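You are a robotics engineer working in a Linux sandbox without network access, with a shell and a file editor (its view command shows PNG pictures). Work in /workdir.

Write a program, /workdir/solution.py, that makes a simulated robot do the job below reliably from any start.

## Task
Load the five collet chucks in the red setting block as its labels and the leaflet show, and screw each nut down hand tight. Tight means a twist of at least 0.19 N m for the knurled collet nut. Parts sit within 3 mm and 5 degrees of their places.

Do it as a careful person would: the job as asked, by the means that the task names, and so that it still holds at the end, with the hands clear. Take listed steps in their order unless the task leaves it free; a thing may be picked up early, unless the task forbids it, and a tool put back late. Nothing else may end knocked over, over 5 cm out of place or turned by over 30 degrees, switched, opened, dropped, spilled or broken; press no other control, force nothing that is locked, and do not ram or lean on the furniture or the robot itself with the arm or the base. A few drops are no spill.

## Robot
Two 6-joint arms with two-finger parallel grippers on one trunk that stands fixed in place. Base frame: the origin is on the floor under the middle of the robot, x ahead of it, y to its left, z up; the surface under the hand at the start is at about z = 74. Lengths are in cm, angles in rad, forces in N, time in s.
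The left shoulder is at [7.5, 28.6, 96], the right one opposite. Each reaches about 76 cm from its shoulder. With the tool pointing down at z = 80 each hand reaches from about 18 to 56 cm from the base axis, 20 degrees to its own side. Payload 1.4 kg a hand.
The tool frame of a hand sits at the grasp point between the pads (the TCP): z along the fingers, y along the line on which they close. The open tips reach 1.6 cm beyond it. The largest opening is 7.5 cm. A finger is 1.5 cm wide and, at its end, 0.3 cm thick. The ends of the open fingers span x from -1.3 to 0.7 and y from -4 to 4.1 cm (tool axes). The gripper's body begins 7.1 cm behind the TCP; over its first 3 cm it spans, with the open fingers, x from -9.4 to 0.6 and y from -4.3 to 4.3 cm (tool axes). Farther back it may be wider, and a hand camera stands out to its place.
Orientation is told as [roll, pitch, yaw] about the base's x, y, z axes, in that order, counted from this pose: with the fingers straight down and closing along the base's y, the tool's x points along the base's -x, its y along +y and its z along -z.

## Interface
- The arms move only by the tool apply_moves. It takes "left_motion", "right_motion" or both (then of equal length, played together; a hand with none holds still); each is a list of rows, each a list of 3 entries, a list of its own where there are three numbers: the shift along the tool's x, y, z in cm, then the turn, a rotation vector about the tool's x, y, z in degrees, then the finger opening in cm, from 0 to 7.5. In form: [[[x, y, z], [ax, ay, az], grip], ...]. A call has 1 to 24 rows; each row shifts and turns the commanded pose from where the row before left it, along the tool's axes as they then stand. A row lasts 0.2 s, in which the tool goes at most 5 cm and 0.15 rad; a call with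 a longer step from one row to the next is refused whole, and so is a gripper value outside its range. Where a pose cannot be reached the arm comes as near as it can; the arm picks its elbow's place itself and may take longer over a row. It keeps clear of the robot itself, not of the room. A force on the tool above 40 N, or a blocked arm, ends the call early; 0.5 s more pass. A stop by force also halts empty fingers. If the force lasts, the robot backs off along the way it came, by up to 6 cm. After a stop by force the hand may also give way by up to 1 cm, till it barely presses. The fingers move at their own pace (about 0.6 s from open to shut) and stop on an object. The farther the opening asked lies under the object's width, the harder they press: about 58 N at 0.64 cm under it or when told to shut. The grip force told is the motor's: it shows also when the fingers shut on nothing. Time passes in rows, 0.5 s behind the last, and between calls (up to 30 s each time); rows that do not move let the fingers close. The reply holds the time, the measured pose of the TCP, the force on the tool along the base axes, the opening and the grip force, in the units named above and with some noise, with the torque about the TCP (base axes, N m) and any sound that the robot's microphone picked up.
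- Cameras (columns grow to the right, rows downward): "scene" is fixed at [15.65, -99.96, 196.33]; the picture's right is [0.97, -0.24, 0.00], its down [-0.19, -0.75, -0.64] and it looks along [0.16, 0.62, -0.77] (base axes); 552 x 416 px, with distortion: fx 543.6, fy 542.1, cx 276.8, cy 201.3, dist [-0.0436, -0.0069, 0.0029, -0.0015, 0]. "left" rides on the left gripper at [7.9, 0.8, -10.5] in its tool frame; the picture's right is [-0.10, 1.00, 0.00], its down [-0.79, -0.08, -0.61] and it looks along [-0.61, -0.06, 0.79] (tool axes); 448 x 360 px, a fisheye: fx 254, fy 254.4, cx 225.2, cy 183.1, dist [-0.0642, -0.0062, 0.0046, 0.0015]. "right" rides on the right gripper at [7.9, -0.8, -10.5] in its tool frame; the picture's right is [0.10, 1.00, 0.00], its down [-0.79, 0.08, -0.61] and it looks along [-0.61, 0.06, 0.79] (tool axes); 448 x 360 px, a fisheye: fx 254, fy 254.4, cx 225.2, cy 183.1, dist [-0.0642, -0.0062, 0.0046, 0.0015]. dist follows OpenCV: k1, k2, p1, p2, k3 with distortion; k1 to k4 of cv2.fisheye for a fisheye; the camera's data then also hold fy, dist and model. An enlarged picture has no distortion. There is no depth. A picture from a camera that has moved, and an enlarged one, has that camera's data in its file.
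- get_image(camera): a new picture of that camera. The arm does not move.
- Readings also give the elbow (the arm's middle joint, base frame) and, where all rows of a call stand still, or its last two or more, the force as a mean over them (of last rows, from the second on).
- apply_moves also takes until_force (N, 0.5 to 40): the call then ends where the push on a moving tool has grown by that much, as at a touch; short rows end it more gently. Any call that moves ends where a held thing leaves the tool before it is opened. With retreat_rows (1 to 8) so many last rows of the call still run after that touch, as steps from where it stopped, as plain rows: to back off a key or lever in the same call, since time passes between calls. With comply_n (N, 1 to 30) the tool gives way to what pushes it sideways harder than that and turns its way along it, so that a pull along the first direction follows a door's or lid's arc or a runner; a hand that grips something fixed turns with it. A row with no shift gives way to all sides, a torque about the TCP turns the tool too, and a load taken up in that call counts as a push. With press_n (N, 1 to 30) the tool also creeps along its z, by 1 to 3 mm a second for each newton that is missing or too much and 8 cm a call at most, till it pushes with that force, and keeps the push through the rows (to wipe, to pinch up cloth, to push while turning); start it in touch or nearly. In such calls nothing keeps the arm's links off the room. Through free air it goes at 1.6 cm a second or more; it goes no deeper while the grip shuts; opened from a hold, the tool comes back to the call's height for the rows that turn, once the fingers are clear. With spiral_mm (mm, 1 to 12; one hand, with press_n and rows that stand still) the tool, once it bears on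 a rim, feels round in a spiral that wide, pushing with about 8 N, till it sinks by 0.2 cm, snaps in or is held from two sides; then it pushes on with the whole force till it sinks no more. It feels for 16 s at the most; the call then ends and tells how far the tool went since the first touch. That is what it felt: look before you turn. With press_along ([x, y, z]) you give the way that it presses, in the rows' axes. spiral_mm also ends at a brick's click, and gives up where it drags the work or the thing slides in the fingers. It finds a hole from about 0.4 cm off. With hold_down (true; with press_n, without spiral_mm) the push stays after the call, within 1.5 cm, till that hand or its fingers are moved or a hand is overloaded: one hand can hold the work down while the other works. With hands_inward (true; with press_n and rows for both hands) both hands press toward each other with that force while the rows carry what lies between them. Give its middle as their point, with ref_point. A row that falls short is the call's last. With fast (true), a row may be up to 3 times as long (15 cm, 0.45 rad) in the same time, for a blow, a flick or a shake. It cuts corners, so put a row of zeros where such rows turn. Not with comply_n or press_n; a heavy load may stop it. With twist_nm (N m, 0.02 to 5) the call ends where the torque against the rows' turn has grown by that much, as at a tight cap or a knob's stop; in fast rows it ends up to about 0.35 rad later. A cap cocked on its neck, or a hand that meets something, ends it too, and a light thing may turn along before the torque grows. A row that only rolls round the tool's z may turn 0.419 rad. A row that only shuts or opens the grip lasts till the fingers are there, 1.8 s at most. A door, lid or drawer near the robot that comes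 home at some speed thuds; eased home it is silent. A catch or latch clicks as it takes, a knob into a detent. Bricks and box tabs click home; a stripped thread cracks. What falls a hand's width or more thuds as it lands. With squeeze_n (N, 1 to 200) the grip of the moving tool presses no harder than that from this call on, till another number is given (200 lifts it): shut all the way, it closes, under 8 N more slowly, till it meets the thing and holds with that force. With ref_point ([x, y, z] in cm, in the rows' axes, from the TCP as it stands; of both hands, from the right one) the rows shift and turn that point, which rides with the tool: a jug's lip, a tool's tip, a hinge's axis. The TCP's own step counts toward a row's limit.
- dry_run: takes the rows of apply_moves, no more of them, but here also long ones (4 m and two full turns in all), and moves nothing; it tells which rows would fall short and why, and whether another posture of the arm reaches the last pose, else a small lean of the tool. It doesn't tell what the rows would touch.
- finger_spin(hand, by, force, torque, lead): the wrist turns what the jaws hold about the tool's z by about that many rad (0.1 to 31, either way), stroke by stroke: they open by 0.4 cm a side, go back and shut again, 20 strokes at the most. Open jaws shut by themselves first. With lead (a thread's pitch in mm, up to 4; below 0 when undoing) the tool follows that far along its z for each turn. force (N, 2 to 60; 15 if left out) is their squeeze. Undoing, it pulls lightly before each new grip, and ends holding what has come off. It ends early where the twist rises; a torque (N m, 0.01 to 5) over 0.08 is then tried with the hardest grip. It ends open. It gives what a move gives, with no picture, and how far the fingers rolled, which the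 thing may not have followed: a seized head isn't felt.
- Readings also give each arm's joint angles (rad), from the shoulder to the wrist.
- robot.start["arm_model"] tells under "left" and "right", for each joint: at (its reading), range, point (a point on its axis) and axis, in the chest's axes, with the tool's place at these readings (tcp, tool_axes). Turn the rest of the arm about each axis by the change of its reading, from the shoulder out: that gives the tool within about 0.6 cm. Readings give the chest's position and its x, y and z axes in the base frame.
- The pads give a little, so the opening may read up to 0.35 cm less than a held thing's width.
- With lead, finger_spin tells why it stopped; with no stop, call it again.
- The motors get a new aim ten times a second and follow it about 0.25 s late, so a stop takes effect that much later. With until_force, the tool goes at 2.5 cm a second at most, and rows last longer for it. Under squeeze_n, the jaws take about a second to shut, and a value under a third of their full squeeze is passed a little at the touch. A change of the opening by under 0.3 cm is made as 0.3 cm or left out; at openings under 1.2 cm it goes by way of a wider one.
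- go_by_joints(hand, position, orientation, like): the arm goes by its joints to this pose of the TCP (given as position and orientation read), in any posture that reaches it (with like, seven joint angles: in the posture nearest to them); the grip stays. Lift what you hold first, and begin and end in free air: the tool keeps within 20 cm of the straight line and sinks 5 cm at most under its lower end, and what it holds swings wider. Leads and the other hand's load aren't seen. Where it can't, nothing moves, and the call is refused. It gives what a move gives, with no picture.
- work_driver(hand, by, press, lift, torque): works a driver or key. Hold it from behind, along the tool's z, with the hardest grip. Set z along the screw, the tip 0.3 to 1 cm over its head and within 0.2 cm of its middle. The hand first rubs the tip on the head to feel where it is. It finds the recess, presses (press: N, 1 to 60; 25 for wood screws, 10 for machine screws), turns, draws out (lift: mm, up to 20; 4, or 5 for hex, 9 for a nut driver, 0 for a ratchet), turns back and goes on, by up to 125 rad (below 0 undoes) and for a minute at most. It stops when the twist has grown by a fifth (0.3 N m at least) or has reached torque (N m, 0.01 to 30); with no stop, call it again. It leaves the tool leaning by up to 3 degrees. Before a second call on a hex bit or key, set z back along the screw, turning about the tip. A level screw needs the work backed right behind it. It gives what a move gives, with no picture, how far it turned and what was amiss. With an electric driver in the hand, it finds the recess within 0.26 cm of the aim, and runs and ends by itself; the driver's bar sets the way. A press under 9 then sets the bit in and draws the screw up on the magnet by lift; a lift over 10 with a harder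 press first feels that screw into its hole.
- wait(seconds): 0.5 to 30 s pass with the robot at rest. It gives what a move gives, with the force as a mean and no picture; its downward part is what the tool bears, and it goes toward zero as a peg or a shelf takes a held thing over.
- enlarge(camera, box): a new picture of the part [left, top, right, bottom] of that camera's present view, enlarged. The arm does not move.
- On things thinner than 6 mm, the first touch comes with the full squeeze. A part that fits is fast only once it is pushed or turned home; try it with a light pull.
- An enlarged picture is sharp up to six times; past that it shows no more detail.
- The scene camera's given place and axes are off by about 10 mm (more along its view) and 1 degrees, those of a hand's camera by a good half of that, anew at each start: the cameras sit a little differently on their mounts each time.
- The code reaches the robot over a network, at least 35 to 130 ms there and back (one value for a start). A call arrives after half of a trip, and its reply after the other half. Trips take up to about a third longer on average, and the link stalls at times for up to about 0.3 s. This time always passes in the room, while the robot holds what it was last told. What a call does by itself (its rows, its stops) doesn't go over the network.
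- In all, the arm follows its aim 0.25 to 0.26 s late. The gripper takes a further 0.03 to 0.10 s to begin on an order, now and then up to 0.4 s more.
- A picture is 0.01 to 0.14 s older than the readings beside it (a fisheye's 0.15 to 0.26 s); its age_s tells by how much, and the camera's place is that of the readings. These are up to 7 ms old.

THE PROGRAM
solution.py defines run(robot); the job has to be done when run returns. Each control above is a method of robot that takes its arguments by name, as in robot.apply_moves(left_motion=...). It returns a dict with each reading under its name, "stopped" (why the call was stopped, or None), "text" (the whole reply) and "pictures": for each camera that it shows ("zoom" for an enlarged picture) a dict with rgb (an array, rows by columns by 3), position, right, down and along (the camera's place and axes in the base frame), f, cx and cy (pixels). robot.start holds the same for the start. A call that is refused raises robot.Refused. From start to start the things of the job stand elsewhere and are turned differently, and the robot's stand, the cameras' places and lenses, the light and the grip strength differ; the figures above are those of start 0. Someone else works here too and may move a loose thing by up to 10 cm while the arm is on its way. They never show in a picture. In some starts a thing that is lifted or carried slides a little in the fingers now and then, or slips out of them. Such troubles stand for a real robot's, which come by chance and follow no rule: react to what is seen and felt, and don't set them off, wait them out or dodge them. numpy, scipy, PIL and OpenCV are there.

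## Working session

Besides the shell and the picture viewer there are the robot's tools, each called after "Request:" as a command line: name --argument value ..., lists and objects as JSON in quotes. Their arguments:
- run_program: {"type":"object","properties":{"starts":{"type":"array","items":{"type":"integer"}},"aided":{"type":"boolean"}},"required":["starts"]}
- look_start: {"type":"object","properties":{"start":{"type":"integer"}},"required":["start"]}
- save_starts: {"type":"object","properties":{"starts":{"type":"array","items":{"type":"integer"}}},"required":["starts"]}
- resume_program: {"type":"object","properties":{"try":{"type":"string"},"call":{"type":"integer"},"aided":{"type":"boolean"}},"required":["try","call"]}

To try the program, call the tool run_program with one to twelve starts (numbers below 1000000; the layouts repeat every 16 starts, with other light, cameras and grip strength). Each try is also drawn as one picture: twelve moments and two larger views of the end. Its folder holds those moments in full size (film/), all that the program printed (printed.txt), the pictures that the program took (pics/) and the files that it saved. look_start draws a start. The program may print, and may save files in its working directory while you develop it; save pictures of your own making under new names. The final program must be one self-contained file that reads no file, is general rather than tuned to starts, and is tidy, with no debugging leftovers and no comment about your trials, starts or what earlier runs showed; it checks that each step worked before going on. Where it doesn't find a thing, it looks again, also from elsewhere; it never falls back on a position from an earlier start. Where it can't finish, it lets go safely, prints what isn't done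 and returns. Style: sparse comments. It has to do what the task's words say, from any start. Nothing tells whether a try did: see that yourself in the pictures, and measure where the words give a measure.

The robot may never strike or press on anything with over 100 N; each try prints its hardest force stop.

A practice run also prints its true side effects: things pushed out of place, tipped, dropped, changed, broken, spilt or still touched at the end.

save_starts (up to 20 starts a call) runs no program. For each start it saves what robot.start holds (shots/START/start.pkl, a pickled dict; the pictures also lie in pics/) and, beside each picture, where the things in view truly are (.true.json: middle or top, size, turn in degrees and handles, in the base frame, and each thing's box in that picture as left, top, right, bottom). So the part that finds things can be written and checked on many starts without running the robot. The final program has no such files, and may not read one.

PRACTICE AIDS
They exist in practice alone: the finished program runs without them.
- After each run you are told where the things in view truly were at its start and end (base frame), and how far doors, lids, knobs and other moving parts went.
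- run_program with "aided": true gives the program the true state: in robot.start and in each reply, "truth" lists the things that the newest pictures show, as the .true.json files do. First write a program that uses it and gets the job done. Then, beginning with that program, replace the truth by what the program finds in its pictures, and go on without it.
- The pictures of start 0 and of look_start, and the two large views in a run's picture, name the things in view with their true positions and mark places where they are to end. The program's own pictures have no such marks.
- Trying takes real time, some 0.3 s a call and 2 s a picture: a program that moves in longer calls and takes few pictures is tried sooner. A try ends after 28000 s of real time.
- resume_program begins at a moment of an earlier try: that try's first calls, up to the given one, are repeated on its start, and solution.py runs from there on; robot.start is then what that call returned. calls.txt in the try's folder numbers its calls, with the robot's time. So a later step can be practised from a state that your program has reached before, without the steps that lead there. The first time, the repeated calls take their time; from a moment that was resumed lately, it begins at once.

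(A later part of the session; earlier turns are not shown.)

```bash
cd /workdir/dev/src; cat 24_parts.py 26_hand.py 30_calib.py 35_fit.py
```

```text
# ---------------------------------------------------------------- the things of the job

BENCH = 74.0
SIZES = (6, 8, 9, 10, 12)
COLOURS = {6: "red", 8: "yellow", 9: "green", 10: "blue", 12: "white"}
SIGNS = list(itertools.product((-1, 1), repeat=2))

SLOTS = [((s * 2.15, t * 0.8, a), (s * 2.15, t * 0.8, b)) for s, t in SIGNS for a, b in ((7.15, 7.85), (8.65, 9.0))]
SLOTS += [((s * 1.63, t * 0.8, z), (s * 2.15, t * 0.8, z)) for s, t in SIGNS for z in (7.1, 9.1)]
SLOTS += [((s * 1.63, -0.8, 9.1), (s * 1.63, 0.8, 9.1)) for s in (-1, 1)]
CHUCK = Shape(
    [(0, 0.3), (0.2, 0.55), (0.55, 0.55), (0.7, 0.35), (1.85, 0.35), (1.85, 0.82), (2.25, 0.82), (2.25, 0.89), (7.1, 1.6),
     (7.1, 2.3), (7.9, 2.3), (8.13, 1.9), (8.4, 1.9), (8.62, 2.3), (9.1, 2.3), (9.1, 1.33), (11.3, 1.33), (11.3, 1.38),
     (12.4, 1.38), (12.53, 1.25), (12.53, 1.1), (12.42, 1.0), (9.8, 1.0)],
    cuts=[span(x, 0.8, (7, 9.2)) for x in ((1.63, 3), (-3, -1.63))], lines=SLOTS,
    rims=[(0.1, 0.45), (1.85, 0.82), (2.25, 0.89), (7.1, 1.6), (7.12, 2.3), (9.04, 2.3), (10.3, 1.33), (12.42, 1.0), (12.42, 1.38)])
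NUT = Shape([(0, 1.75), (1.98, 1.75), (2.22, 1.54), (2.22, 0.82), (1.85, 0.82), (1.85, 1.42), (0, 1.42), (0, 1.75)],
            rims=[(0.05, 1.75), (0, 1.42), (1.98, 1.75), (2.22, 1.54), (2.22, 0.82)])


def collet_shape(bore):
    return Shape([(0, 0.8), (0.2, 0.975), (3.35, 0.975), (3.35, 0.77), (3.66, 0.77), (3.66, bore + 0.08), (3.57, bore), (0, bore), (0, 0.8)],
                 rims=[(0, bore), (0, 0.8), (0.2, 0.975), (2.41, 0.975), (3.27, 0.975), (3.35, 0.77), (3.65, 0.77), (3.57, bore)])


def cutter_shape(radius, shank, length, point):
    return Shape([(0, radius - 0.06), (0.06, radius), (shank, radius), (length - point, radius), (length, 0.01)],
                 rims=[(0.04, radius), (shank, radius), (length - point / 2, radius * (0.5 if point else 0.85))],
                 flanks=[((0.1, radius), (shank, radius)), ((shank, radius * 0.93), (length - point, radius * 0.93))])


COLLETS = {size: collet_shape(size / 20 + 0.025) for size in SIZES}
CUTTERS = {6: cutter_shape(0.3, 4.1, 9.3, 0.2), 8: cutter_shape(0.4, 4.4, 7.2, 0), 9: cutter_shape(0.45, 6.5, 10.5, 0),
           10: cutter_shape(0.5, 5.0, 8.0, 0.5), 12: cutter_shape(0.6, 4.7, 8.3, 0)}

POCKETS = [(0, y) for y in (12.8, 6.4, 0, -6.4, -12.8)]
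KEYS = [(s * 2.35, y) for _, y in POCKETS for s in (-1, 1)]
BLOCK = Shape(
    boxes=[span(3.2, 16.5, (3.65, 7.65)), span(2.9, 16.4, (0.8, 3.65)), span(4, 19.4, (0, 0.8))]
    + [span(0.6, 0.75, (7.65, 8.5)) + [x, y, 0, 0, 0, 0] for x, y in KEYS]
    + [span(0.6, 0.6, (0.8, 1.4)) + [s * 2.4, t * 18.2, 0, 0, 0, 0] for s, t in SIGNS],
    rims=[(7.65, 1.62, x, y) for x, y in POCKETS],
    lines=rectangle(3.2, 16.5, 7.62, trim=0.4) + rectangle(4, 19.4, 0.8, trim=0.2) + [((-3.2, -16, 7.4), (-3.2, 16, 7.4))]
    + [line for key in KEYS for line in rectangle(0.6, 0.65, 8.5, key, 0.1)])
RACK_HOLES = [(-3.5, -7), (-3.5, 0), (-3.5, 7), (3.5, -3.5), (3.5, 3.5)]
RACK = Shape(boxes=[span(7, 10.8, (0, 7.8))], rims=[(7.8, 1.65, x, y) for x, y in RACK_HOLES], lines=rectangle(7, 10.8, 7.8, trim=0.4))
STAND_HOLES = [(0, y) for y in (8, 4, 0, -4, -8)]
STAND = Shape(boxes=[span(2, 10, (0, 2.6))], lines=rectangle(2, 10, 2.6, trim=0.4) + rectangle(2, 10, 0.1, trim=0.4))
PEGS = [(0, y) for y in (9.2, 4.6, 0, -4.6, -9.2)]
STRIP = Shape(boxes=[span(2.2, 11.5, (0, 0.8))] + [span(0.2, 0.2, (0.8, 2.1)) + [x, y, 0, 0, 0, 0] for x, y in PEGS],
              lines=rectangle(2.2, 11.5, 0.8, trim=0.3))
LEAFLET = Shape(boxes=[span((0, 3), 23, (-1, 32))])


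# ---------------------------------------------------------------- the robot's own shape

FINGER_ROWS = [(1.45, -0.5, 0.3), (0.8, -1.0, 0.48), (0, -1.75, 0.65), (-1, -2.7, 0.9), (-2, -3.6, 1.25),
               (-3, -4.4, 1.65), (-4.1, -5.8, 2.1), (-5.7, -9.2, 2.4)]
FINGER_BALLS = np.array([(x, t / 2, z, t / 2 + 0.05 * (1.45 - z)) for z, back, t in FINGER_ROWS
                         for x in np.linspace(back + t / 2, 0.65 - t / 2, int((0.65 - back - t) / max(0.6, t)) + 2)])
HAND_BALLS = np.array([(x, y, -8.4, 2.0) for x in np.linspace(-8.3, -0.5, 4) for y in (-3.2, -1.1, 1.1, 3.2)]
                      + [(-4.4, 0, z, 3.7) for z in (-11.5, -14.5, -17.5)]
                      + [(x, 0, -12.6, 1.3) for x in (0.5, 2.5, 4.5, 6.5)] + [(8.5, y, -12, 2.1) for y in (-0.7, 0.7)])
FINGERS = {side: Shape(boxes=[span((back - 0.4, 0.75), sorted((-0.05 * side, (t + 0.15) * side)), (z - 0.3 - t / 2, z + 0.1 + t / 3))
                              for z, back, t in FINGER_ROWS] + [span((-9.4, 0.6), sorted((-4 * side, 2.5 * side)), (-9.5, -6.3))])
           for side in (-1, 1)}
HAND = Shape(boxes=[span((-9.4, 0.6), 4.4, (-9.5, -7.1)), span((-7.3, -1.5), 2.9, (-20, -9.5)),
                    span((7, 10), 2, (-13.5, -10.3)), span((-2, 8), 0.6, (-13.2, -12))])
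LINKS = [Shape(boxes=[span(x, 3.4, (-3.4, length + 3.4))]) for x, length in ((3.4, UPPER), ((-8, 3.4), FORE), ((-10.5, 3.4), WRIST))]
TRUNK = Thing("trunk", Shape(boxes=[span((-8, 16.2), 44.3, (79.8, 86)), span((-12, -1), 5, (86, 190))]
                             + [span((1, 11), (y - 5, y + 5), (86, 100)) for y in (-30, 30)]), frame())


def hand_balls(width):
    """Balls (x, y, z, r) that make up a hand, in the tool's frame."""
    one = FINGER_BALLS + [0, width / 2, 0, 0]
    return np.vstack([one, one * [1, -1, 1, 1], HAND_BALLS])


def part_balls(part, hold):
    """Balls that make up a part, which has this pose in the tool's frame."""
    z, r = part.shape.outline.T
    heights = np.linspace(0.5, part.shape.length - 0.5, int(part.shape.length / 0.8) + 1)
    return np.c_[carry(hold, np.outer(heights, Z)), [r[abs(z - h) < abs(z - h).min() + 0.9].max() for h in heights]]


def arm_balls(arm, q, balls):
    """Middles and radii of the balls of a whole arm, with these riding on its tool."""
    p, axes, tool = arm.chain(q)
    _, shoulder, elbow, wrist, hand, _ = np.moveaxis(p, -2, 0)
    tube = (turn(axes[..., 2, :] * BEND) @ unit(wrist - elbow)[..., None])[..., 0]
    links = [elbow + t * (shoulder - elbow) for t in (0, 0.15, 0.3)] + [wrist - d * tube for d in range(0, 25, 4)]
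    links += [hand + t * (wrist - hand) + d * axes[..., 4, :] for t in (0, 0.6) for d in (0, 4, 7.5)]
    return np.concatenate([carry(tool, balls[:, :3]), np.stack(links, -2)], -2), np.r_[balls[:, 3], np.full(len(links), 4.4)]


def finger_things(tool, width):
    return [Thing("finger", FINGERS[side], tool @ frame(pos=side * width / 2 * Y)) for side in (-1, 1)]


def arm_things(arm, q=None):
    """An arm as things that are in the way of the other one."""
    p, axes, tool = arm.chain(arm.true_joints() if q is None else q)
    ways, side = unit(np.diff(p[1:5], axis=0)), axes[1]
    links = [Thing("link", shape, frame(np.stack([np.cross(side, way), side, way], 1), at)) for shape, at, way in zip(LINKS, p[1:], ways)]
    return finger_things(tool, arm.width) + [Thing("hand", HAND, tool)] + links


def clearance(points, radii, things, most, floor=BENCH):
    """The least gap, up to some most, between each set of balls and the bench or these things."""
    flat, radii = points.reshape(-1, 3), np.broadcast_to(radii, points.shape[:-1]).ravel()
    if not len(flat):
        return np.zeros(points.shape[:-2])
    room, reach = np.minimum(flat[:, 2] - radii - floor, most), radii + most
    low, high = np.ascontiguousarray(flat.T) - reach, np.ascontiguousarray(flat.T) + reach
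    first, last = low.min(1), high.max(1)
    for thing in things:
        a, b = thing.bounds
        if (a < last).all() and (b > first).all():
            near = np.nonzero((low[2] < b[2]) & (high[1] > a[1]) & (low[1] < b[1]) & (high[0] > a[0]) & (low[0] < b[0]))[0]
            near = near[box_distance((flat[near] - thing.pose[:3, 3]) @ thing.pose[:3, :3], thing.shape.hull) < radii[near] + np.maximum(room[near], 0)]
            if len(near):
                room[near] = np.minimum(room[near], thing.distance(flat[near]) - radii[near])
    return room.reshape(points.shape[:-1]).min(-1)


# ---------------------------------------------------------------- calibration

FACINGS = (np.array([[0.0, -1, 0], [-1, 0, 0], [0, 0, -1]]).T,
           np.array([[0.0, -1, 0], [-0.42, 0, -0.907], [0.907, 0, -0.42]]).T)
FINGERTIP = np.array([0.62, 0.14, 1.55])
ARM_SPREAD = np.r_[np.radians([0.5, 0.6, 0.6, 2.3, 1.6, 2.5]), [0.55] * 3, np.radians([0.6] * 3),
                   np.radians([0.02, 0.02, 0.08, 0.35]), [1.0, 0.3, 0.3], np.radians([0.35, 0.5, 0.01])]
VIEW_SPREAD = np.r_[[0.025] * 3, [0.001] * 3]


def brightest(views):
    """A picture in which only what rides with the camera stays dark."""
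    return np.sort([v.rgb.max(-1) for v in views], axis=0)[-2:].mean(0).astype(np.float32)


def fingertips(views):
    """Pixels of the two open fingers' ends."""
    bright, view, tips = brightest(views), views[0], []
    for side in (-1, 1):
        likely = view.project(carry(view.tool, [(FINGERTIP + 3.75 * Y) * [1, side, 1]])[0])
        grid = likely + np.stack(np.meshgrid(np.arange(-45, 45, 0.25), np.arange(-30, 50, 0.25)), -1)
        patch = sample(bright, grid)
        labels = ndimage.label(patch < (np.percentile(patch[-20:], 5) + np.median(patch[:40])) / 2)[0]
        finger = labels == np.bincount(labels[-1])[1:].argmax() + 1
        top = np.nonzero(finger)[0].min()
        tips.append([grid[:top + 6][finger[:top + 6]][:, 0].mean(), grid[top, 0, 1]] if top else likely)
    return np.array(tips)


def features(view, mask):
    """Upright SIFT features of the picture as seen square on to the bench, and to the leaflet."""
    sift = cv2.SIFT_create(nfeatures=700, contrastThreshold=0.012, enable_precise_upscale=True)
    grey = cv2.cvtColor(view.rgb, cv2.COLOR_RGB2GRAY)
    own = np.array([[view.f, 0, view.centre[0]], [0, view.f, view.centre[1]], [0, 0, 1]])
    out = []
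    for facing, f in zip(FACINGS, (190, 215)):
        lens = np.array([[f, 0, 300], [0, f, 300], [0, 0, 1.0]])
        back = own @ view.pose[:3, :3].T @ facing @ np.linalg.inv(lens)
        u, v = np.meshgrid(np.arange(600.0), np.arange(600.0))
        ahead = back[2, 0] * u + back[2, 1] * v + back[2, 2] > 0.2
        flags = cv2.INTER_LINEAR | cv2.WARP_INVERSE_MAP
        seen = ((cv2.warpPerspective(mask, back, (600, 600), flags=flags) > 250) & ahead).astype(np.uint8)
        left, top, wide, high = cv2.boundingRect(seen)
        rays, codes = np.zeros((0, 3)), np.zeros((0, 128), np.float32)
        if min(wide, high) > 30:
            part = np.s_[top:top + high, left:left + wide]
            flat = cv2.warpPerspective(grey, back, (600, 600), flags=flags, borderMode=cv2.BORDER_REPLICATE)[part]
            flat = cv2.GaussianBlur(flat, (0, 0), 0.5)
            points = {k.pt: cv2.KeyPoint(*k.pt, k.size, 0, k.response, k.octave)
                      for k in sift.detect(flat, seen[part]) if k.size < 9}
            if points:
                points, codes = sift.compute(flat, list(points.values()))
                rays = unit(np.array([(k.pt[0] + left, k.pt[1] + top, 1) for k in points]) @ (np.linalg.inv(own) @ back).T)
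                codes = np.sqrt(codes / (codes.sum(1, keepdims=True) + 1e-9))
        out.append((rays, codes))
    return out


def pair_up(a, b, view_a, view_b, slack):
    """Indices of features that look alike and whose rays nearly meet ahead of both cameras."""
    if min(len(a[0]), len(b[0])) < 5:
        return []
    ra, rb = a[0] @ view_a.pose[:3, :3].T, b[0] @ view_b.pose[:3, :3].T
    base = unit(view_b.eye - view_a.eye)
    likeness = a[1] @ b[1].T
    likeness[abs(unit(np.cross(ra, base)) @ rb.T) > slack] = 0
    likeness[(ra @ base)[:, None] < (rb @ base)[None] - slack] = 0
    rows, best = np.arange(len(ra)), likeness.argmax(1)
    first, mutual = likeness[rows, best], likeness.argmax(0)[best] == rows
    likeness[rows, best] = 0
    good = mutual & (first > 0.89) & (1 - first < 0.6 * (1 - np.maximum(likeness.max(1), 0.8)))
    return list(zip(rows[good], best[good]))


def find_tracks(views, found, slack):
    """Rows of (track, view) and the rays that go with them."""
    parent = {}

    def root(node):
        while parent.setdefault(node, node) != node:
            node = parent[node]
        return node

    for (i, j), k in itertools.product(itertools.combinations(range(len(views)), 2), range(len(FACINGS))):
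        pairs = pair_up(found[i][k], found[j][k], views[i], views[j], slack)
        for a, b in pairs if len(pairs) > 3 else ():
            parent[root((i, k, a))] = root((j, k, b))
    groups = {}
    for node in list(parent):
        groups.setdefault(root(node), []).append(node)
    groups = [g for g in groups.values() if len({n[0] for n in g}) == len(g)]
    index = np.array([(t, n[0]) for t, g in enumerate(groups) for n in g]).reshape(-1, 2)
    return index[:, 0], index[:, 1], np.array([found[i][k][0][a] for g in groups for i, k, a in g])


def across(rays):
    first = unit(np.cross(rays, Y))
    return np.stack([first, np.cross(rays, first)], -2)


def camera_rates(view):
    """How the camera moves, in its own axes, with each unknown of its arm."""
    arm = view.arm
    points, axes, _ = arm.chain(arm.true_joints(view.joints, view.play))
    rot = view.pose[:3, :3]
    joints = np.vstack([(np.cross(axes, view.eye - points) @ rot).T, (axes @ rot).T])
    root = np.kron(np.eye(2), rot.T)
    root[:3, 3:] = -rot.T @ skew(view.eye - arm.root[:3, 3])
    return np.hstack([joints, np.eye(6), (joints * arm.torques(view.joints))[:, 1:5], root])


def adjust(views, arms, tracks, tips, scales, heights=()):
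    """Bundle adjustment over the arms' joint offsets, sag and camera mounts; gives the points that fit."""
    point, shot, rays = tracks
    n, m, size = len(views), point.max() + 1, len(ARM_SPREAD)
    planes, loose = across(rays), np.zeros((n, 6))
    spread = np.r_[np.tile(ARM_SPREAD, 2), np.tile(VIEW_SPREAD, n)]
    for view in views:
        view.pose = view.arm.camera(view.joints, view.play)
    poses = np.array([v.pose for v in views])[shot]
    world = (poses[:, :3, :3] @ rays[..., None])[..., 0]
    flat = np.eye(3) - world[:, :, None] * world[:, None, :]
    lhs, rhs = np.zeros((m, 3, 3)) + 1e-4 * np.eye(3), np.zeros((m, 3, 1)) + 1e-4 * np.array([[55], [0], [76]])
    np.add.at(lhs, point, flat)
    np.add.at(rhs, point, flat @ poses[:, :3, 3:])
    cloud = np.linalg.solve(lhs, rhs)[..., 0]
    for scale in scales:
        poses = np.array([v.pose for v in views])[shot]
        back = np.swapaxes(poses[:, :3, :3], 1, 2)
        seen = (back @ (cloud[point] - poses[:, :3, 3])[..., None])[..., 0]
        far, way = norm(seen), unit(seen)
        error = (planes @ way[..., None])[..., 0]
        good = (norm(error) < 5 * scale) & (far > 10) & (far < 130) & ((way * rays).sum(1) > 0.5)
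        weight = good / np.sqrt(1 + (norm(error) / scale) ** 2) / scale
        rate = planes @ (np.eye(3) - way[:, :, None] * way[:, None, :]) * (weight / far)[:, None, None]
        by_point = rate @ back
        values = np.concatenate([-rate, rate @ skew(seen), by_point], 2)
        columns = np.hstack([6 * shot[:, None] + np.arange(6), 6 * n + 3 * point[:, None] + np.arange(3)])
        jac = sparse.csr_matrix((values.ravel(), np.repeat(columns, 2, 0).ravel(), np.arange(0, values.size + 1, 9)),
                                shape=(2 * len(point), 6 * n + 3 * m))
        hess, grad = (jac.T @ jac).tocsr(), jac.T @ (error * weight[:, None]).ravel()
        blocks = np.zeros((m, 3, 3)) + 1e-2 * np.eye(3)
        np.add.at(blocks, point, np.swapaxes(by_point, 1, 2) @ by_point)
        for i, z in heights:
            firm = 1 / (0.04 ** 2 + (cloud[i, 2] - z) ** 2 / 4)
            blocks[i, 2, 2] += firm
            grad[6 * n + 3 * i + 2] += firm * (cloud[i, 2] - z)
        soft = sparse.bsr_matrix((np.linalg.inv(blocks), np.arange(m), np.arange(m + 1))).tocsr()
        mixed = hess[:6 * n, 6 * n:]
        chain = np.hstack([np.zeros((6 * n, 2 * size)), np.eye(6 * n)])
        for i, view in enumerate(views):
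            chain[6 * i:6 * i + 6, size * arms.index(view.arm):][:, :size] = camera_rates(view)
        lhs = chain.T @ (hess[:6 * n, :6 * n] - mixed @ soft @ mixed.T).toarray() @ chain + np.diag(spread ** -2)
        state = []
        for arm in arms:
            state += [arm.offsets, gap(arm.given_mount, arm.mount), (arm.sag - SAG)[1:5], gap(arm.given_root @ LEAN, arm.root)]
        rhs = chain.T @ (grad[:6 * n] - mixed @ (soft @ grad[6 * n:])) + np.concatenate(state + [loose.ravel()]) / spread ** 2
        for k, arm in enumerate(arms):
            part = slice(size * k + 6, size * k + 12)
            for side, ray in zip((-1, 1), tips[arm]):
                tip = carry(inverse(arm.mount), [(FINGERTIP + 3.75 * Y) * [1, side, 1]])[0]
                rows = across(ray) @ np.hstack([-np.eye(3), skew(tip)]) / 0.03
                lhs[part, part] += rows.T @ rows
                rhs[part] += rows.T @ (across(ray) @ tip / 0.03)
        step = -np.linalg.solve(lhs, rhs)
        cloud -= (soft @ (grad[6 * n:] + mixed.T @ (chain @ step))).reshape(-1, 3)
        loose += step[2 * size:].reshape(-1, 6)
        for arm, part in zip(arms, step[:2 * size].reshape(2, -1)):
            arm.offsets, arm.mount = arm.offsets + part[:6], arm.mount @ nudge(part[6:12])
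            arm.sag[1:5] += part[12:16]
            arm.root = arm.root @ nudge(part[16:])
        for view, extra in zip(views, loose):
            view.pose = view.arm.camera(view.joints, view.play) @ nudge(extra)
    fits = np.bincount(point, good & (norm(error) < 2 * scales[-1]), m) >= 3
    return cloud[fits]


def calibrate(views, arms):
    """Learns the errors of both arms from overlapping pictures; gives the tracks, the fingertips and a cloud of points."""
    masks, tips = {}, {}
    for arm in arms:
        own = [v for v in views if v.arm is arm]
        bright = brightest(own)
        level = (2 * np.percentile(bright[-100:], 12) + np.median(bright[:200])) / 3
        masks[arm] = cv2.erode(np.uint8(bright > level) * 255, np.ones((11, 11), np.uint8), borderValue=0)
        tips[arm] = own[0].own_rays(fingertips(own))
    found = [features(v, masks[v.arm]) for v in views]
    adjust(views, arms, find_tracks(views, found, 0.16), tips, np.repeat([0.05, 0.025, 0.012, 0.006, 0.003], 3))
    tracks = find_tracks(views, found, 0.012)
    return tracks, tips, adjust(views, arms, tracks, tips, np.repeat([0.004, 0.002, 0.0012], 3))


# ---------------------------------------------------------------- fitting shapes to pictures

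def leeway(shift, tilt=0.0, spin=0.0, axes=np.eye(3)):
    """Columns of likely shifts and turns: one standard deviation along and about each of these axes."""
    turns = np.r_[np.broadcast_to(tilt, 2), spin]
    return np.kron(np.eye(2), axes) * np.r_[np.broadcast_to(shift, 3), turns]


def moved(pose, step, centre):
    return shifted(swung(pose, turn(step[3:]), centre), step[:3])


def toned(view, step):
    shrink = max(step, 1.0)
    image = np.float32(255 * (np.arange(256) / 255) ** 0.6)[view.rgb]
    return cv2.GaussianBlur(image, (0, 0), 0.45 * shrink + 0.25)


class Probes:
    """A thing's edge points in one picture, and how they move with its pose."""

    def __init__(self, thing, view, centre, blockers, count):
        self.view, self.scale = view, view.f / max((centre - view.eye) @ view.pose[:3, 2], 5)
        extent = min(4 * thing.shape.hull[3:].sum(), 900 / self.scale)
        points, ways = thing.edges(view.eye, max(2.5 * extent / count, 2.5 / self.scale))
        keep = view.inside(view.project(points), 4) & ((points - view.eye) @ view.pose[:3, 2] > 3)
        keep[keep] = ~hidden(points[keep], view.eye, [b for b in blockers + view.fingers if b is not thing])
        self.points, self.uv = points[keep], view.project(points[keep])
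        self.along = unit(view.project(self.points + 0.01 * ways[keep]) - self.uv)
        self.normal = self.along[:, ::-1] * [-1, 1]
        rate = np.stack([view.project(self.points + 0.01 * a) - self.uv for a in np.eye(3)], -1) / 0.01
        self.rate = np.concatenate([rate, -rate @ skew(self.points - centre)], -1)

    def strength(self, steps, blur):
        """Mean contrast across the edges, for each of many changes of the pose."""
        image = toned(self.view, blur * self.scale)
        gx, gy = (cv2.Sobel(image, -1, *d) * max(blur * self.scale, 1.5) / 4 for d in ((1, 0), (0, 1)))
        ones = np.ones(3, np.float32)
        tensor = np.dstack([(gx * gx) @ ones, (gx * gy) @ ones, (gy * gy) @ ones])
        xx, xy, yy = np.moveaxis(sample(tensor, self.uv + np.moveaxis(self.rate @ steps.T, -1, 0)), -1, 0)
        nx, ny = np.float32(self.normal.T)
        square = np.maximum(nx * nx * xx + 2 * nx * ny * xy + ny * ny * yy, 0)
        contrast = np.maximum(np.sqrt(square) - 1.5 * np.sqrt(abs(xx + yy - square)), 0)
        return (contrast / (contrast + 14)).sum(1)

    def peaks(self, reach):
        """Offsets (pixels) and weights of the edges found across each point."""
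        step = max(reach * self.scale / 12, 0.7)
        half = max(int(reach * self.scale / step), 3) + 2
        grid = (np.arange(-half, half + 1)[:, None, None] * self.normal[:, None, None]
                + np.array([-1.4, 0, 1.4])[:, None] * self.along[:, None, None])
        colour = sample(toned(self.view, step), self.uv[:, None, None] + step * grid).mean(2)
        slope = norm(colour[:, 2:] - colour[:, :-2])
        before, here, after = slope[:, :-2], slope[:, 1:-1], slope[:, 2:]
        offsets = np.arange(2 - half, half - 1) + np.clip(0.5 * (after - before) / (2 * here - before - after + 1e-6), -1, 1)
        sharp = np.maximum(here - 0.6 * ndimage.uniform_filter1d(slope, 9)[:, 1:-1] - 0.6, 0)
        weights = ((here > before) & (here >= after)) * sharp / (sharp + 5)
        best = np.argsort(-weights, axis=1)[:, :4]
        return step * np.take_along_axis(offsets, best, 1), np.take_along_axis(weights, best, 1), step


def fit(thing, views, free, reach=0.5, slack=0.0, blockers=(), centre=None, count=220):
    """Moves a thing, as far as free allows, until its edges meet those in the pictures.

    With slack, each camera may shift by about that much too. Gives the share of the edges that were met.
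    """
    blockers, free = list(blockers), free[:, norm(free.T) > 0]
    local = carry(inverse(thing.pose), [thing.middle if centre is None else centre])[0]
    k = free.shape[1]
    state, met = np.zeros(k + 2 * len(views)), 0.0

    def shift(step):
        state[:] += step
        thing.pose = moved(thing.pose, free @ step[:k], thing.point(*local))
        for view, by in zip(views, step[k:].reshape(-1, 2)):
            view.pose = shifted(view.pose, -slack * view.pose[:3, :2] @ by)

    def probes():
        return [Probes(thing, view, thing.point(*local), blockers, count) for view in views]

    if reach > 0.35 and k:
        seen = [p for p in probes() if len(p.uv)]
        tries = np.random.default_rng(0).normal(size=(700, k))
        best = np.zeros(k)
        for wide, blur in ((1.0, reach / 5), (0.3, reach / 9)):
            options = best + wide * np.vstack([np.zeros(k), tries[:int(700 * wide)]])
            score = sum(p.strength(options @ free.T, blur) for p in seen) / (sum(len(p.uv) for p in seen) + 1)
            best = options[np.argmax(score - 0.004 * (options ** 2).sum(1))]
        shift(np.r_[best, np.zeros(2 * len(views))])
    for near in [r for r in (0.45, 0.22) if r < 1.5 * reach] + [0.1]:
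        rows, found, weights, fine = [], [], [], []
        for i, p in enumerate(probes()):
            if len(p.uv):
                offsets, strong, step = p.peaks(near)
                row = np.zeros((len(p.uv), len(state)))
                row[:, :k] = np.einsum("ni,nij->nj", p.normal, p.rate) @ free / p.scale
                row[:, k + 2 * i:k + 2 * i + 2] = p.normal * slack
                rows.append(row), found.append(offsets / p.scale), weights.append(strong)
                fine.append(np.full((len(row), 1), max(0.8 * step / p.scale, 0.018)))
        if not rows:
            return 0.0
        rows, found, weights, fine = map(np.vstack, (rows, found, weights, fine))
        step = np.zeros(len(state))
        for wide in near * np.geomspace(0.5, 0.08, 9):
            sigma = np.maximum(wide, fine)
            likely = weights * np.exp(-0.5 * ((found - (rows @ step)[:, None]) / sigma) ** 2)
            share = likely / (likely.sum(1, keepdims=True) + 0.12) / (3 * sigma ** 2)
            step = np.linalg.solve((rows * share.sum(1)[:, None]).T @ rows + np.eye(len(state)),
                                   rows.T @ (share * found).sum(1) - state)
        met = np.minimum(likely.max(1) / 0.35, 1).sum() / max(len(rows), 25)
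        shift(step)
    return float(met)
```

```bash
cd /workdir/dev/src; cat 40_find.py 45_plan.py
```

```text
# ---------------------------------------------------------------- finding things

WOOD, DARK, STEEL, WHITE, RED, YELLOW, GREEN, BLUE, PURPLE, UNSEEN = range(10)
TINTS = {6: [RED], 8: [YELLOW], 9: [GREEN], 10: [BLUE], 12: [WHITE]}
COATS = {6: [YELLOW], 8: [STEEL, WOOD], 9: [DARK], 10: [DARK], 12: [PURPLE]}
CELL = 0.3
GRID = np.stack(np.meshgrid(np.arange(8, 84, CELL), np.arange(-72, 72, CELL), indexing="ij"), -1).astype(np.float32)


def cell_of(points):
    at = np.rint((np.asarray(points)[..., :2] - GRID[0, 0]) / CELL).astype(int)
    return tuple(np.moveaxis(np.clip(at, 0, np.array(GRID.shape[:2]) - 1), -1, 0))


def grid_at(height):
    return np.dstack([GRID, np.broadcast_to(np.float32(height), GRID.shape[:2])])


def covered(view):
    """The pixels that the robot's hands and arms take up."""
    mask = np.zeros(view.rgb.shape[:2], np.uint8)
    for thing in view.fingers:
        for box in thing.shape.boxes:
            corners = carry(thing.pose, box[:3] + box[3:] * CUBE)
            if ((corners - view.eye) @ view.pose[:3, 2]).min() > 1:
                cv2.fillConvexPoly(mask, cv2.convexHull(np.int32(np.clip(view.project(corners), -4000, 4000))), 1)
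    return mask > 0


def colour_classes(view):
    """The class of each pixel, judged against the colour of the bench in the same picture."""
    spots = grid_at(BENCH)[60:210:6, 50:-50:6].reshape(-1, 3)
    uv = view.project(spots)
    seen = sample(view.rgb, uv[view.inside(uv) & (uv[:, 1] < 300) & ((spots - view.eye) @ view.pose[:3, 2] > 3)]).astype(float)
    seen = seen[(seen[:, 0] > 1.06 * seen[:, 2]) & (seen[:, 0] < 1.3 * seen[:, 1]) & (seen[:, 1] > 70)]
    if len(seen) < 10:
        return np.full(view.rgb.shape[:2], UNSEEN, np.uint8)
    wood = np.median(seen[seen[:, 1] >= np.percentile(seen[:, 1], 35)], axis=0)
    r, light, b = np.moveaxis(np.log((cv2.GaussianBlur(view.rgb, (0, 0), 0.5) + np.float32(12)) / np.float32(wood + 12)), -1, 0)
    r, b = r - light, b - light
    rules = [(r > 0.36, RED), ((r < -0.28) & (b < 0.1), GREEN), (b < -0.28, YELLOW), (b - r > 0.5, BLUE), ((b > 0.26) & (r > 0.05), PURPLE),
             (light + 1.6 * np.clip(0.13 - b, 0, 0.2) < -0.72, DARK), ((b > 0.065) & (light > -0.2), WHITE), (b > 0.065, STEEL)]
    out = np.select(*zip(*rules), WOOD).astype(np.uint8)
    out[covered(view)] = UNSEEN
    return out


def depth_picture(view, fixtures):
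    """For every other pixel, the depth of the nearest fixture and the colour that it would show."""
    u, v = np.meshgrid(*(np.arange(0.5, n, 2, dtype=np.float32) for n in view.size))
    rays = np.dstack([(u - view.centre[0]) / view.f, (v - view.centre[1]) / view.f, np.ones_like(u)]).astype(np.float32)
    depth, tint = np.full(u.shape, 1e3, np.float32), np.full(u.shape, UNSEEN, np.uint8)
    for thing in fixtures:
        local = inverse(thing.pose) @ view.pose
        pace = 1 / (rays @ np.float32(local[:3, :3].T) + np.float32(1e-7)).transpose(2, 0, 1)
        for box, colour in zip(thing.shape.boxes, {"block": (RED, DARK, DARK), "leaflet": (WHITE,)}.get(thing.kind, (BLUE,))):
            middle, half = np.float32(box[:3] - local[:3, 3])[:, None, None] * pace, np.float32(box[3:] + 0.1)[:, None, None] * abs(pace)
            near, far = (middle - half).max(0), (middle + half).min(0)
            hit = (near < far) & (near > 0) & (near < depth)
            depth[hit], tint[hit] = near[hit], colour
    return depth, tint


class Evidence:
    """Votes of several pictures on the colour at any point."""

    def __init__(self, views, fixtures=()):
        self.views, self.fixtures, self.pictures = list(views), list(fixtures), []
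        self.ground, self.known, self.layers = support_map(fixtures), [], {}
        for view in views:
            classes = colour_classes(view)
            depth, tint = (a.repeat(2, 0).repeat(2, 1) for a in depth_picture(view, fixtures))
            self.pictures.append((np.where(classes == tint, UNSEEN + classes, classes).astype(np.uint8), depth.astype(np.float16)))

    def explain(self, parts):
        """Takes the pixels of known parts out of the vote."""
        ring = about(Z, np.arange(10) * np.pi / 5)[..., 0]
        for part in parts:
            rings = carry(part.pose, np.array([ring * (r + 0.08) + z * Z for z, r in part.shape.outline]))
            for view, (classes, _) in zip(self.views, self.pictures):
                if (part.middle - view.eye) @ view.pose[:3, 2] > 7:
                    uv = np.int32(np.rint(view.project(rings)))
                    for pair in np.concatenate([uv[:-1], uv[1:]], 1):
                        cv2.fillConvexPoly(classes, cv2.convexHull(pair), UNSEEN)
        self.known += parts
        self.layers = {}

    def layer(self, height):
        if height not in self.layers:
            self.layers[height] = self.votes(grid_at(self.ground + height))[0].astype(np.float16)
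        return self.layers[height]

    def votes(self, points, normals=None, blockers=()):
        flat = np.float32(points).reshape(-1, 3)
        tally = np.zeros((len(flat), 2 * UNSEEN + 1), np.float32)
        for view, (classes, depth) in zip(self.views, self.pictures):
            x, y, z = ((flat - np.float32(view.eye)) @ np.float32(view.pose[:3, :3])).T
            scale = np.float32(view.f) / np.maximum(z, 1)
            u, v = x * scale + np.float32(view.centre[0] + 0.5), y * scale + np.float32(view.centre[1] + 0.5)
            which = np.nonzero((z > 8) & (u > 0) & (v > 0) & (u < view.size[0]) & (v < view.size[1]))[0]
            if normals is not None:
                which = which[(unit(view.eye - flat[which]) * normals[which]).sum(1) > 0.25]
                which = which[~hidden(flat[which], view.eye, blockers)]
            pixel = v[which].astype(int), u[which].astype(int)
            tally[which, classes[pixel]] += (z[which] < depth[pixel] + 0.5) * np.minimum(scale[which] / 8, 2) ** 2
        doubtful = tally[:, UNSEEN + 1:2 * UNSEEN]
        tally = tally[:, :UNSEEN] + 0.15 * np.pad(doubtful, ((0, 0), (1, 0)))
        weight = tally.sum(1, keepdims=True)
        return (tally / (weight + 0.15)).reshape(*np.shape(points)[:-1], UNSEEN), weight.reshape(np.shape(points)[:-1])

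    def share(self, thing, bands, colours, blockers=()):
        """How much of some bands (z, r) round a thing shows one of these colours."""
        out = about(Z, np.arange(12) * np.pi / 6)[..., 0]
        points = carry(thing.pose, np.vstack([out * r + z * Z for z, r in bands]))
        votes, weight = self.votes(points, np.tile(out @ thing.pose[:3, :3].T, (len(bands), 1)), blockers)
        return float(votes[:, colours].sum(1) @ weight / (weight.sum() + 0.5))


def peaks(score, count, apart, least):
    score, out = score.copy(), []
    while len(out) < count and score.max() > least:
        at = np.unravel_index(score.argmax(), score.shape)
        out.append(at)
        cv2.circle(score, (int(at[1]), int(at[0])), int(apart / CELL), -9, -1)
    return out


def matches(maps, patterns, reach, yaws):
    """The best match of some patterns on some maps at each cell, and its yaw. A pattern is a function of x and y."""
    offsets = np.arange(-int(reach / CELL), int(reach / CELL) + 1) * CELL
    dx, dy = np.meshgrid(offsets, offsets, indexing="ij")
    best, best_yaw = np.full(GRID.shape[:2], -9, np.float32), np.zeros(GRID.shape[:2])
    for yaw in yaws:
        x, y = dx * np.cos(yaw) + dy * np.sin(yaw), dy * np.cos(yaw) - dx * np.sin(yaw)
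        score = 0
        for picture, pattern in zip(maps, patterns):
            inner, outer = pattern(x, y)
            outer = outer & ~inner
            score = score + cv2.filter2D(np.float32(picture), -1, np.float32(inner / inner.sum() - 0.7 * outer / max(outer.sum(), 1)))
        best_yaw[score > best] = yaw
        best = np.maximum(best, score)
    return best / len(maps), best_yaw


def best_views(thing, views, blockers, count=5):
    spots = np.vstack([thing.middle, (thing.corners + 2 * thing.middle) / 3])
    rated = []
    for view in views:
        depth = (spots - view.eye) @ view.pose[:3, 2]
        seen = view.inside(view.project(spots)) & (depth > 5)
        if seen.any():
            seen &= ~hidden(spots, view.eye, [b for b in blockers if b is not thing] + view.fingers)
            rated.append((seen.mean() ** 2 * min(view.f / norm(thing.middle - view.eye), 25), view))
    return [view for rate, view in sorted(rated, key=lambda r: -r[0])[:count] if rate > 1]


def find_fixture(kind, shape, colour, evidence, others, yaws):
    box = shape.boxes[0]
    votes = evidence.votes(grid_at(BENCH + box[2] + box[5]))[0][..., colour]
    for other in others:
        votes[box_distance(carry(inverse(other.pose), grid_at(BENCH + other.shape.boxes[0][2])), other.shape.boxes[0]) < 0.2] = 0

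    def pattern(x, y):
        holes = sum(np.hypot(x - a, y - b) < r for _, r, a, b in shape.rims) > 0
        return (abs(x) < box[3]) & (abs(y) < box[4]) & ~np.array(holes), (abs(x) < box[3] + 1.2) & (abs(y) < box[4] + 1.2)

    score, yaw = matches([votes], [pattern], np.hypot(box[3], box[4]) + 1.5, yaws)
    options = []
    for at, flip in itertools.product(peaks(score, 2, 3, 0.15), (0, np.pi) if shape is RACK else (0,)):
        thing = Thing(kind, shape, frame(about(Z, yaw[at] + flip), np.r_[GRID[at], BENCH]))
        met = fit(thing, best_views(thing, evidence.views, others, 8), leeway(0.35, 0, 0.02), 0.8, blockers=others)
        options.append((met + score[at], thing))
    return max(options, key=lambda o: o[0])[1] if options else None


def find_leaflet(cloud, block):
    points = cloud[(abs(cloud[:, 0] - block.foot[0] - 26) < 20) & (abs(cloud[:, 2] - BENCH - 15) < 12)]
    best = (11, None)
    for yaw in np.arange(-0.7, 0.7, 0.02):
        rot = about(Z, yaw) @ about(Y, np.radians(30))
        depth = points @ rot[:, 0]
        near = abs(depth[:, None] - depth) < 0.6
        if len(points) and near.sum(1).max() > best[0]:
            best = (near.sum(1).max(), rot, points[near[near.sum(1).argmax()]])
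    if best[1] is None:
        return None
    local = best[2] @ best[1]
    local = local[abs(local[:, 1] - np.median(local[:, 1])) < 30]
    middle = best[1] @ [local[:, 0].mean(), (local[:, 1].min() + local[:, 1].max()) / 2, 0]
    return Thing("leaflet", LEAFLET, frame(best[1], middle + best[1][:, 2] * (BENCH - middle[2]) / best[1][2, 2]))


def find_fixtures(views, cloud):
    evidence, found = Evidence(views), []
    wide = np.radians(np.arange(-90, 90, 3))
    for kind, shape, colour in (("block", BLOCK, RED), ("rack", RACK, BLUE), ("stand", STAND, BLUE), ("strip", STRIP, BLUE)):
        found += filter(None, [find_fixture(kind, shape, colour, evidence, found, wide)])
    return found + list(filter(None, [find_leaflet(cloud, found[0])]))


def support_map(fixtures):
    height = np.full(GRID.shape[:2], BENCH, np.float32)
    for thing in fixtures:
        for box in thing.shape.boxes[:3] if thing.kind == "block" else thing.shape.boxes[:thing.kind != "leaflet"]:
            x, y, _ = np.moveaxis(carry(inverse(thing.pose), grid_at(BENCH)), -1, 0)
            inside = (abs(x) < box[3]) & (abs(y) < box[4])
            height[inside] = np.maximum(height[inside], BENCH + box[2] + box[5])
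    return height


def lying(shape, middle, yaw, rise=0.0):
    rot = about(Z, yaw) @ about(Y, np.pi / 2 - rise)
    return frame(rot, middle - shape.length / 2 * rot[:, 2])


def disc(inner, outer):
    return lambda x, y: (np.hypot(x, y) < inner, np.hypot(x, y) < outer)


def chuck_dark(x, y):
    x = x + 6.25
    return ((abs(x - 8.1) < 1) & (abs(y) < 2.1) | (abs(x - 9.7) < 0.6) & (abs(y) < 1.2) | (abs(x - 1.1) < 1.1) & (abs(y) < 0.45),
            (abs(x - 7) < 6.3) & (abs(y) < 2.9))


def chuck_bright(x, y):
    x = x + 6.25
    return (abs(x - 4.7) < 2.3) & (abs(y) < 0.55 + x / 8) | (abs(x - 11.4) < 1) & (abs(y) < 1.2), (abs(x - 6.5) < 7.3) & (abs(y) < 3)


def guesses(kind, size, evidence, count):
    """Groups of poses in which a part of this kind may lie or stand; of each group one may be right."""
    fixtures, layer = {thing.kind: thing for thing in evidence.fixtures}, evidence.layer

    def spot(at, height=0.0):
        return np.r_[GRID[at], evidence.ground[at] + height]

    if kind == "chuck":
        votes = layer(2.0)
        score, yaw = matches([votes[..., DARK], votes[..., STEEL] + votes[..., WHITE]], [chuck_dark, chuck_bright], 8,
                             np.radians(np.arange(0, 360, 8)))
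        for at in peaks(score, count + 4, 2, 0.13):
            yield [lying(CHUCK, spot(at, height), yaw[at], rise) for height, rise in ((2.15, 0), (1.9, 0.227))]
        for x, y in RACK_HOLES if "rack" in fixtures else ():
            yield [frame(pos=np.r_[fixtures["rack"].point(x, y, 0)[:2], BENCH + 0.72])]
    elif kind == "nut":
        score = matches([layer(1.0)[..., DARK], layer(2.0)[..., DARK]], [disc(1.6, 2.8)] * 2, 3, [0])[0]
        for at in peaks(score, count + 5, 2.2, 0.2):
            yield [frame(pos=spot(at))]
    else:
        shape = COLLETS[size]
        upright, flat = (matches([layer(h)[..., TINTS[size]].sum(-1)], [disc(0.8, 2)], 2, [0])[0] for h in (3.0, 1.0))
        for at in peaks(upright, 3, 1.5, 0.1):
            yield [frame(pos=spot(at))]
        for at in peaks(flat, 2, 1.5, 0.15):
            yield [lying(shape, spot(at, 0.98) - 1.05 * about(Z, yaw)[:, 0], yaw) for yaw in np.arange(10) * np.pi / 5]
        for x, y in PEGS if "strip" in fixtures else ():
            yield [frame(pos=fixtures["strip"].point(x, y, 0.8))]


def likeness(thing, evidence, blockers=()):
    """How well the colours agree with a part in this pose."""
    if thing.kind == "chuck":
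        shares = [evidence.share(thing, [(7.5, 2.3), (8.85, 2.3), (9.7, 1.33)], [DARK], blockers),
                  1 - evidence.share(thing, [(3.5, 1.07), (5.5, 1.37), (10.8, 1.33), (11.8, 1.38)], [DARK, BLUE, RED], blockers)]
        return min(shares)
    if thing.kind == "nut":
        return evidence.share(thing, [(0.5, 1.75), (1.5, 1.75), (2.1, 1.6)], [DARK], blockers)
    if thing.kind == "collet":
        tints = TINTS[thing.size] + [STEEL] * (thing.size == 12)
        return min(1.4 * evidence.share(thing, [(2.7, 0.975), (3.0, 0.975), (3.5, 0.77)], tints, blockers),
                   1 - evidence.share(thing, [(0.8, 0.975), (1.6, 0.975)], [RED, YELLOW, GREEN], blockers))
    return evidence.share(thing, [(thing.shape.length - d, thing.shape.radius * 0.8) for d in (0.8, 1.5, 2.2)], COATS[thing.size], blockers)


def freedom(thing, shift, rise=0.05):
    """Leeway of a part at rest."""
    if abs(thing.axis[2]) > 0.8:
        return leeway((shift, shift, rise), 0.012)
    return leeway((shift, shift, rise), (0, 0.012), shift * 1.2 / thing.shape.length, about(Z, heading(thing.axis)))


def clash(a, b):
    line = carry(a.pose, np.outer(np.linspace(0.1, 0.9, 7) * a.shape.length, Z))
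    return b.distance(line).min() < 0.4


def find_parts(kind, size, count, evidence):
    """The likeliest places of so many parts of one kind; each gets a rating."""
    shape = {"chuck": CHUCK, "nut": NUT}.get(kind) or COLLETS[size]
    found, known = [], evidence.known
    for poses in guesses(kind, size, evidence, count):
        options = [Thing(kind, shape, pose, size) for pose in poses]
        options = [t for t in options if not any(clash(t, k) for k in known)]
        options = sorted([(likeness(t, evidence), t) for t in options], key=lambda o: -o[0])
        views = options and best_views(options[0][1], evidence.views, evidence.fixtures + known)
        for like, thing in options if views and options[0][0] > 0.25 else ():
            thing.rating = fit(thing, views, freedom(thing, 0.25), 0.5, blockers=evidence.fixtures + known, count=120)
            thing.rating *= min(likeness(thing, evidence), 0.8) / 0.8
            found.append(thing)
    chosen = []
    for thing in sorted(found, key=lambda t: -t.rating):
        if thing.rating > 0.15 and not any(clash(thing, other) for other in chosen):
            chosen.append(thing)
    return chosen


def level(views, arms, tracks, tips, things):
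    """Calibrates again, now with the known heights of things that rest on the bench."""
    rows, heights = [], []
    for thing in things:
        number = tracks[0].max() + 1 + len(heights)
        trials = [(views.index(view), copy.copy(view)) for view in best_views(thing, views, things, 7)]
        seen = [(number, i, trial.own_rays(trial.project(thing.middle))) for i, trial in trials
                if fit(thing, [trial], leeway(0), 0.35, 0.2, things, count=120) > 0.4]
        if len(seen) > 2:
            rows += seen
            heights.append((number, thing.middle[2] + BENCH - thing.foot[2] if thing.shape.boxes else thing.middle[2]))
    if rows:
        adjust(views, arms, [np.concatenate([a, b]) for a, b in zip(tracks, zip(*rows))], tips, np.repeat([0.004, 0.002, 0.0012], 3), heights)


# ---------------------------------------------------------------- planning

RNG = np.random.default_rng(0)
SPINS = frame(about(Z, np.radians(np.arange(0, 360, 12))))
PADS = ((-0.35, 0.2, 0.0), (-0.1, 0.85, 0.25), (0.0, 1.15, 0.9))
SPARE, BACK, NEVER = 1.2, 5.0, 99.0


def grip_places(kind, shape):
    """Heights at which a part may be gripped, each with its width there and a cost."""
    if kind == "chuck":
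        return [(10.7, 2.72, 0), (11.6, 2.76, 0.3), (8.1, 4.6, 0.5), (5.6, 2.85, 1.0)]
    heights = {"collet": (2.6, 1.8), "nut": (1.25, 1.6)}.get(kind) or (min(5.6, shape.length - 1.9), shape.length - 1.2)
    return [(height, 2 * shape.radius, 0.4 * rank) for rank, height in enumerate(heights)]


@functools.cache
def grip_table(kind, shape):
    """The ways to grip a part: tool poses in its frame, widths and costs."""
    rows = []
    for lean, (height, width, cost), (x, z, more) in itertools.product(np.radians(np.arange(-170, 171, 10)), grip_places(kind, shape), PADS):
        pose, balls = frame(about(Y, -lean) @ DOWN, height * Z) @ frame(pos=(-x, 0, -z)), hand_balls(width + 0.5)
        if (shape.distance(carry(pose, balls[:, :3])) - balls[:, 3] + 0.05 * np.clip(1.45 - balls[:, 2], 0, 7)).min() > 0.1:
            rows.append((pose, width, cost + more))
    return tuple(map(np.array, zip(*rows)))


def grips(part):
    return grip_table(part.kind, part.shape)


def backed(tool, by):
    return shifted(tool, by * unit(0.6 * Z - tool[..., :3, 2]))


def grip_costs(arm, part, lift, things, only=True):
    """For each grip and spin: how awkward it is to close on a part here and lift it, or to do the reverse."""
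    poses, widths, _ = grips(part)
    tools = part.pose @ SPINS @ poses[:, None]
    cost = 0.5 * np.arccos(np.clip(-tools[..., 2, 2], -1, 1)) ** 2 + 8 * tools[..., 2, 1] ** 2
    out = np.full(cost.shape, NEVER)
    for width in set(widths):
        at = np.nonzero((tools[..., 2, 2] < 0.2) & (abs(tools[..., 2, 1]) < 0.45) & (only & (widths == width))[:, None])
        tool = tools[at]
        q, room = arm.inverse(np.array([tool, backed(tool, BACK), shifted(tool, lift * Z), backed(tool, 2), shifted(tool, lift / 2 * Z)]))
        room, free = room.min(0), np.ones(len(tool))
        for joints, spare in zip(q, (SPARE, SPARE, 0, SPARE, 0)):
            alive = (room > 0.03) & (free > 0.1)
            points, radii = arm_balls(arm, joints[alive], hand_balls(width + spare))
            off_bench = (points[..., 2] - radii).min(1) > BENCH + 0.12
            free[alive] = np.minimum(free[alive], off_bench * clearance(points, radii, things, 1.0, BENCH - 0.6))
        out[at] = np.where((room > 0.03) & (free > 0.1), cost[at] + 3 * (1 - free) ** 2 + 40 * np.maximum(0.25 - room, 0) ** 2, NEVER)
    return out


def row_lengths(a, b):
    cosine = (np.einsum("...ij,...ij", a[..., :3, :3], b[..., :3, :3]) - 1) / 2
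    return np.maximum(norm(a[..., :3, 3] - b[..., :3, 3]) / 4.6, np.arccos(np.clip(cosine, -1, 1)) / 0.138)


def route(arm, goal, balls, things, margin=2.5):
    """Joint angles on a free way to the goal, and a safe speed at each; None if there is no such way."""
    ends = np.array([arm.true_joints(), goal])
    tools = arm.forward(ends)
    steps = [(3, 0), (6, 0), (10, 0), (16, 0), (0, 4), (4, 4), (8, 6), (14, 8), (6, 12)]
    rise = np.array([0, -1, 0.2, 0.6, 0, 0])
    mixed = ends[0] + np.clip(RNG.random((70, 1)) + RNG.normal(0, 0.25, (70, 6)), 0, 1) * (ends[1] - ends[0])
    mixed[30:, 1:4] += RNG.random((40, 1)) ** 0.5 * ([-0.6, 1.7, 1.0] - mixed[30:, 1:4])
    nodes = np.vstack([arm.inverse(shifted(tools, up * Z - back * tools[:, :3, 2]))[0] for up, back in steps]
                      + [ends + by * rise for by in (0.15, 0.3, 0.5, 0.8)]
                      + [mixed + 0.7 * RNG.random((70, 1)) * rise + RNG.normal(0, 0.2, (70, 6))])
    nodes = np.vstack([ends, nodes[arm.room(nodes) > 0.02]])
    at_ends = clearance(*arm_balls(arm, ends, balls), things, margin)

    def spare(q):
        away = 4 * row_lengths(arm.forward(q)[:, None], tools)
        free = clearance(*arm_balls(arm, q, balls), things, 4.0)
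        return free - np.minimum((at_ends - 0.2 + 0.2 * away).min(1), margin), free

    nodes = nodes[spare(nodes)[0] >= 0]
    thirds = arm.forward(nodes[:, None] + np.linspace(0, 1, 4)[:, None, None, None] * (nodes - nodes[:, None]))
    length = row_lengths(thirds[:-1], thirds[1:]).sum(0)
    cost, known = length + 1.5, {}
    for _ in range(250):
        far, before = dijkstra(cost, indices=0, return_predecessors=True)
        if far[1] > 900:
            return None
        path = [1]
        while path[0]:
            path.insert(0, before[path[0]])
        for i, j in zip(path, path[1:]):
            if (i, j) not in known:
                q = np.linspace(nodes[i], nodes[j], int(4 * length[i, j]) + 3)[1:]
                over, free = spare(q)
                if over.min() < 0:
                    cost[i, j] = cost[j, i] = 1000
                    break
                known[i, j] = q, free
        else:
            q, free = (np.concatenate(column) for column in zip(*(known[edge] for edge in zip(path, path[1:]))))
            return q, np.clip(0.15 + ndimage.minimum_filter1d(free, 5) / 5, 0.3, 0.95)
    return None


def vantage(arm, spots, things, blockers, unlike=(), steep=0.6, far=20.0):
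    """Sets of joint angles from which an arm's camera sees these spots well, and from another side than some given eyes."""
    target, count = np.mean(spots, axis=0), 2500
    ways = unit(RNG.normal(size=(count, 3)))
    ways[:, 2] = abs(ways[:, 2])
    seen = unit(np.c_[RNG.uniform(-0.3, 0.3, count), RNG.uniform(-0.55, -0.25, count), np.ones(count)])
    own, world = across(seen), across(-ways) @ turn(ways * RNG.uniform(-np.pi, np.pi, (count, 1)))
    rot = np.swapaxes(np.concatenate([world, -ways[:, None]], 1), 1, 2) @ np.concatenate([own, seen[:, None]], 1)
    q = arm.inverse(frame(rot, target + ways * RNG.uniform(far * 0.85, far + 22, (count, 1))) @ inverse(arm.mount))[0]
    q = np.vstack([arm.true_joints(), q[arm.room(q) > 0.1]])
    tools = arm.forward(q)
    eyes = tools @ arm.mount
    sight = eyes[:, :3, 3] - target
    cost = ((norm(sight) - far) / 14) ** 2 + 2 * (np.arcsin(unit(sight)[:, 2]) - steep) ** 2 + 0.2 * norm(q - q[0])
    for eye in unlike:
        cost += 2.5 * (unit(sight) @ unit(eye - target)) ** 4
    x, y, z = carry(inverse(eyes[0]), [target])[0]
    cost[0] += -0.5 if abs(x) < 0.55 * z and -0.65 * z < y < -0.15 * z else NEVER
    order = np.argsort(cost)[:120]
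    order = order[clearance(*arm_balls(arm, q[order], hand_balls(arm.width)), things, 3.0) > 2.0]
    rated = []
    for i in order[:40]:
        if len(rated) < 3 or cost[i] < sorted(rated)[2][0]:
            rated.append((cost[i] + 6 * hidden(np.asarray(spots), eyes[i, :3, 3], blockers + finger_things(tools[i], arm.width)).mean(), i))
    return [q[i] for total, i in sorted(rated)[:4] if total < NEVER / 2]
```

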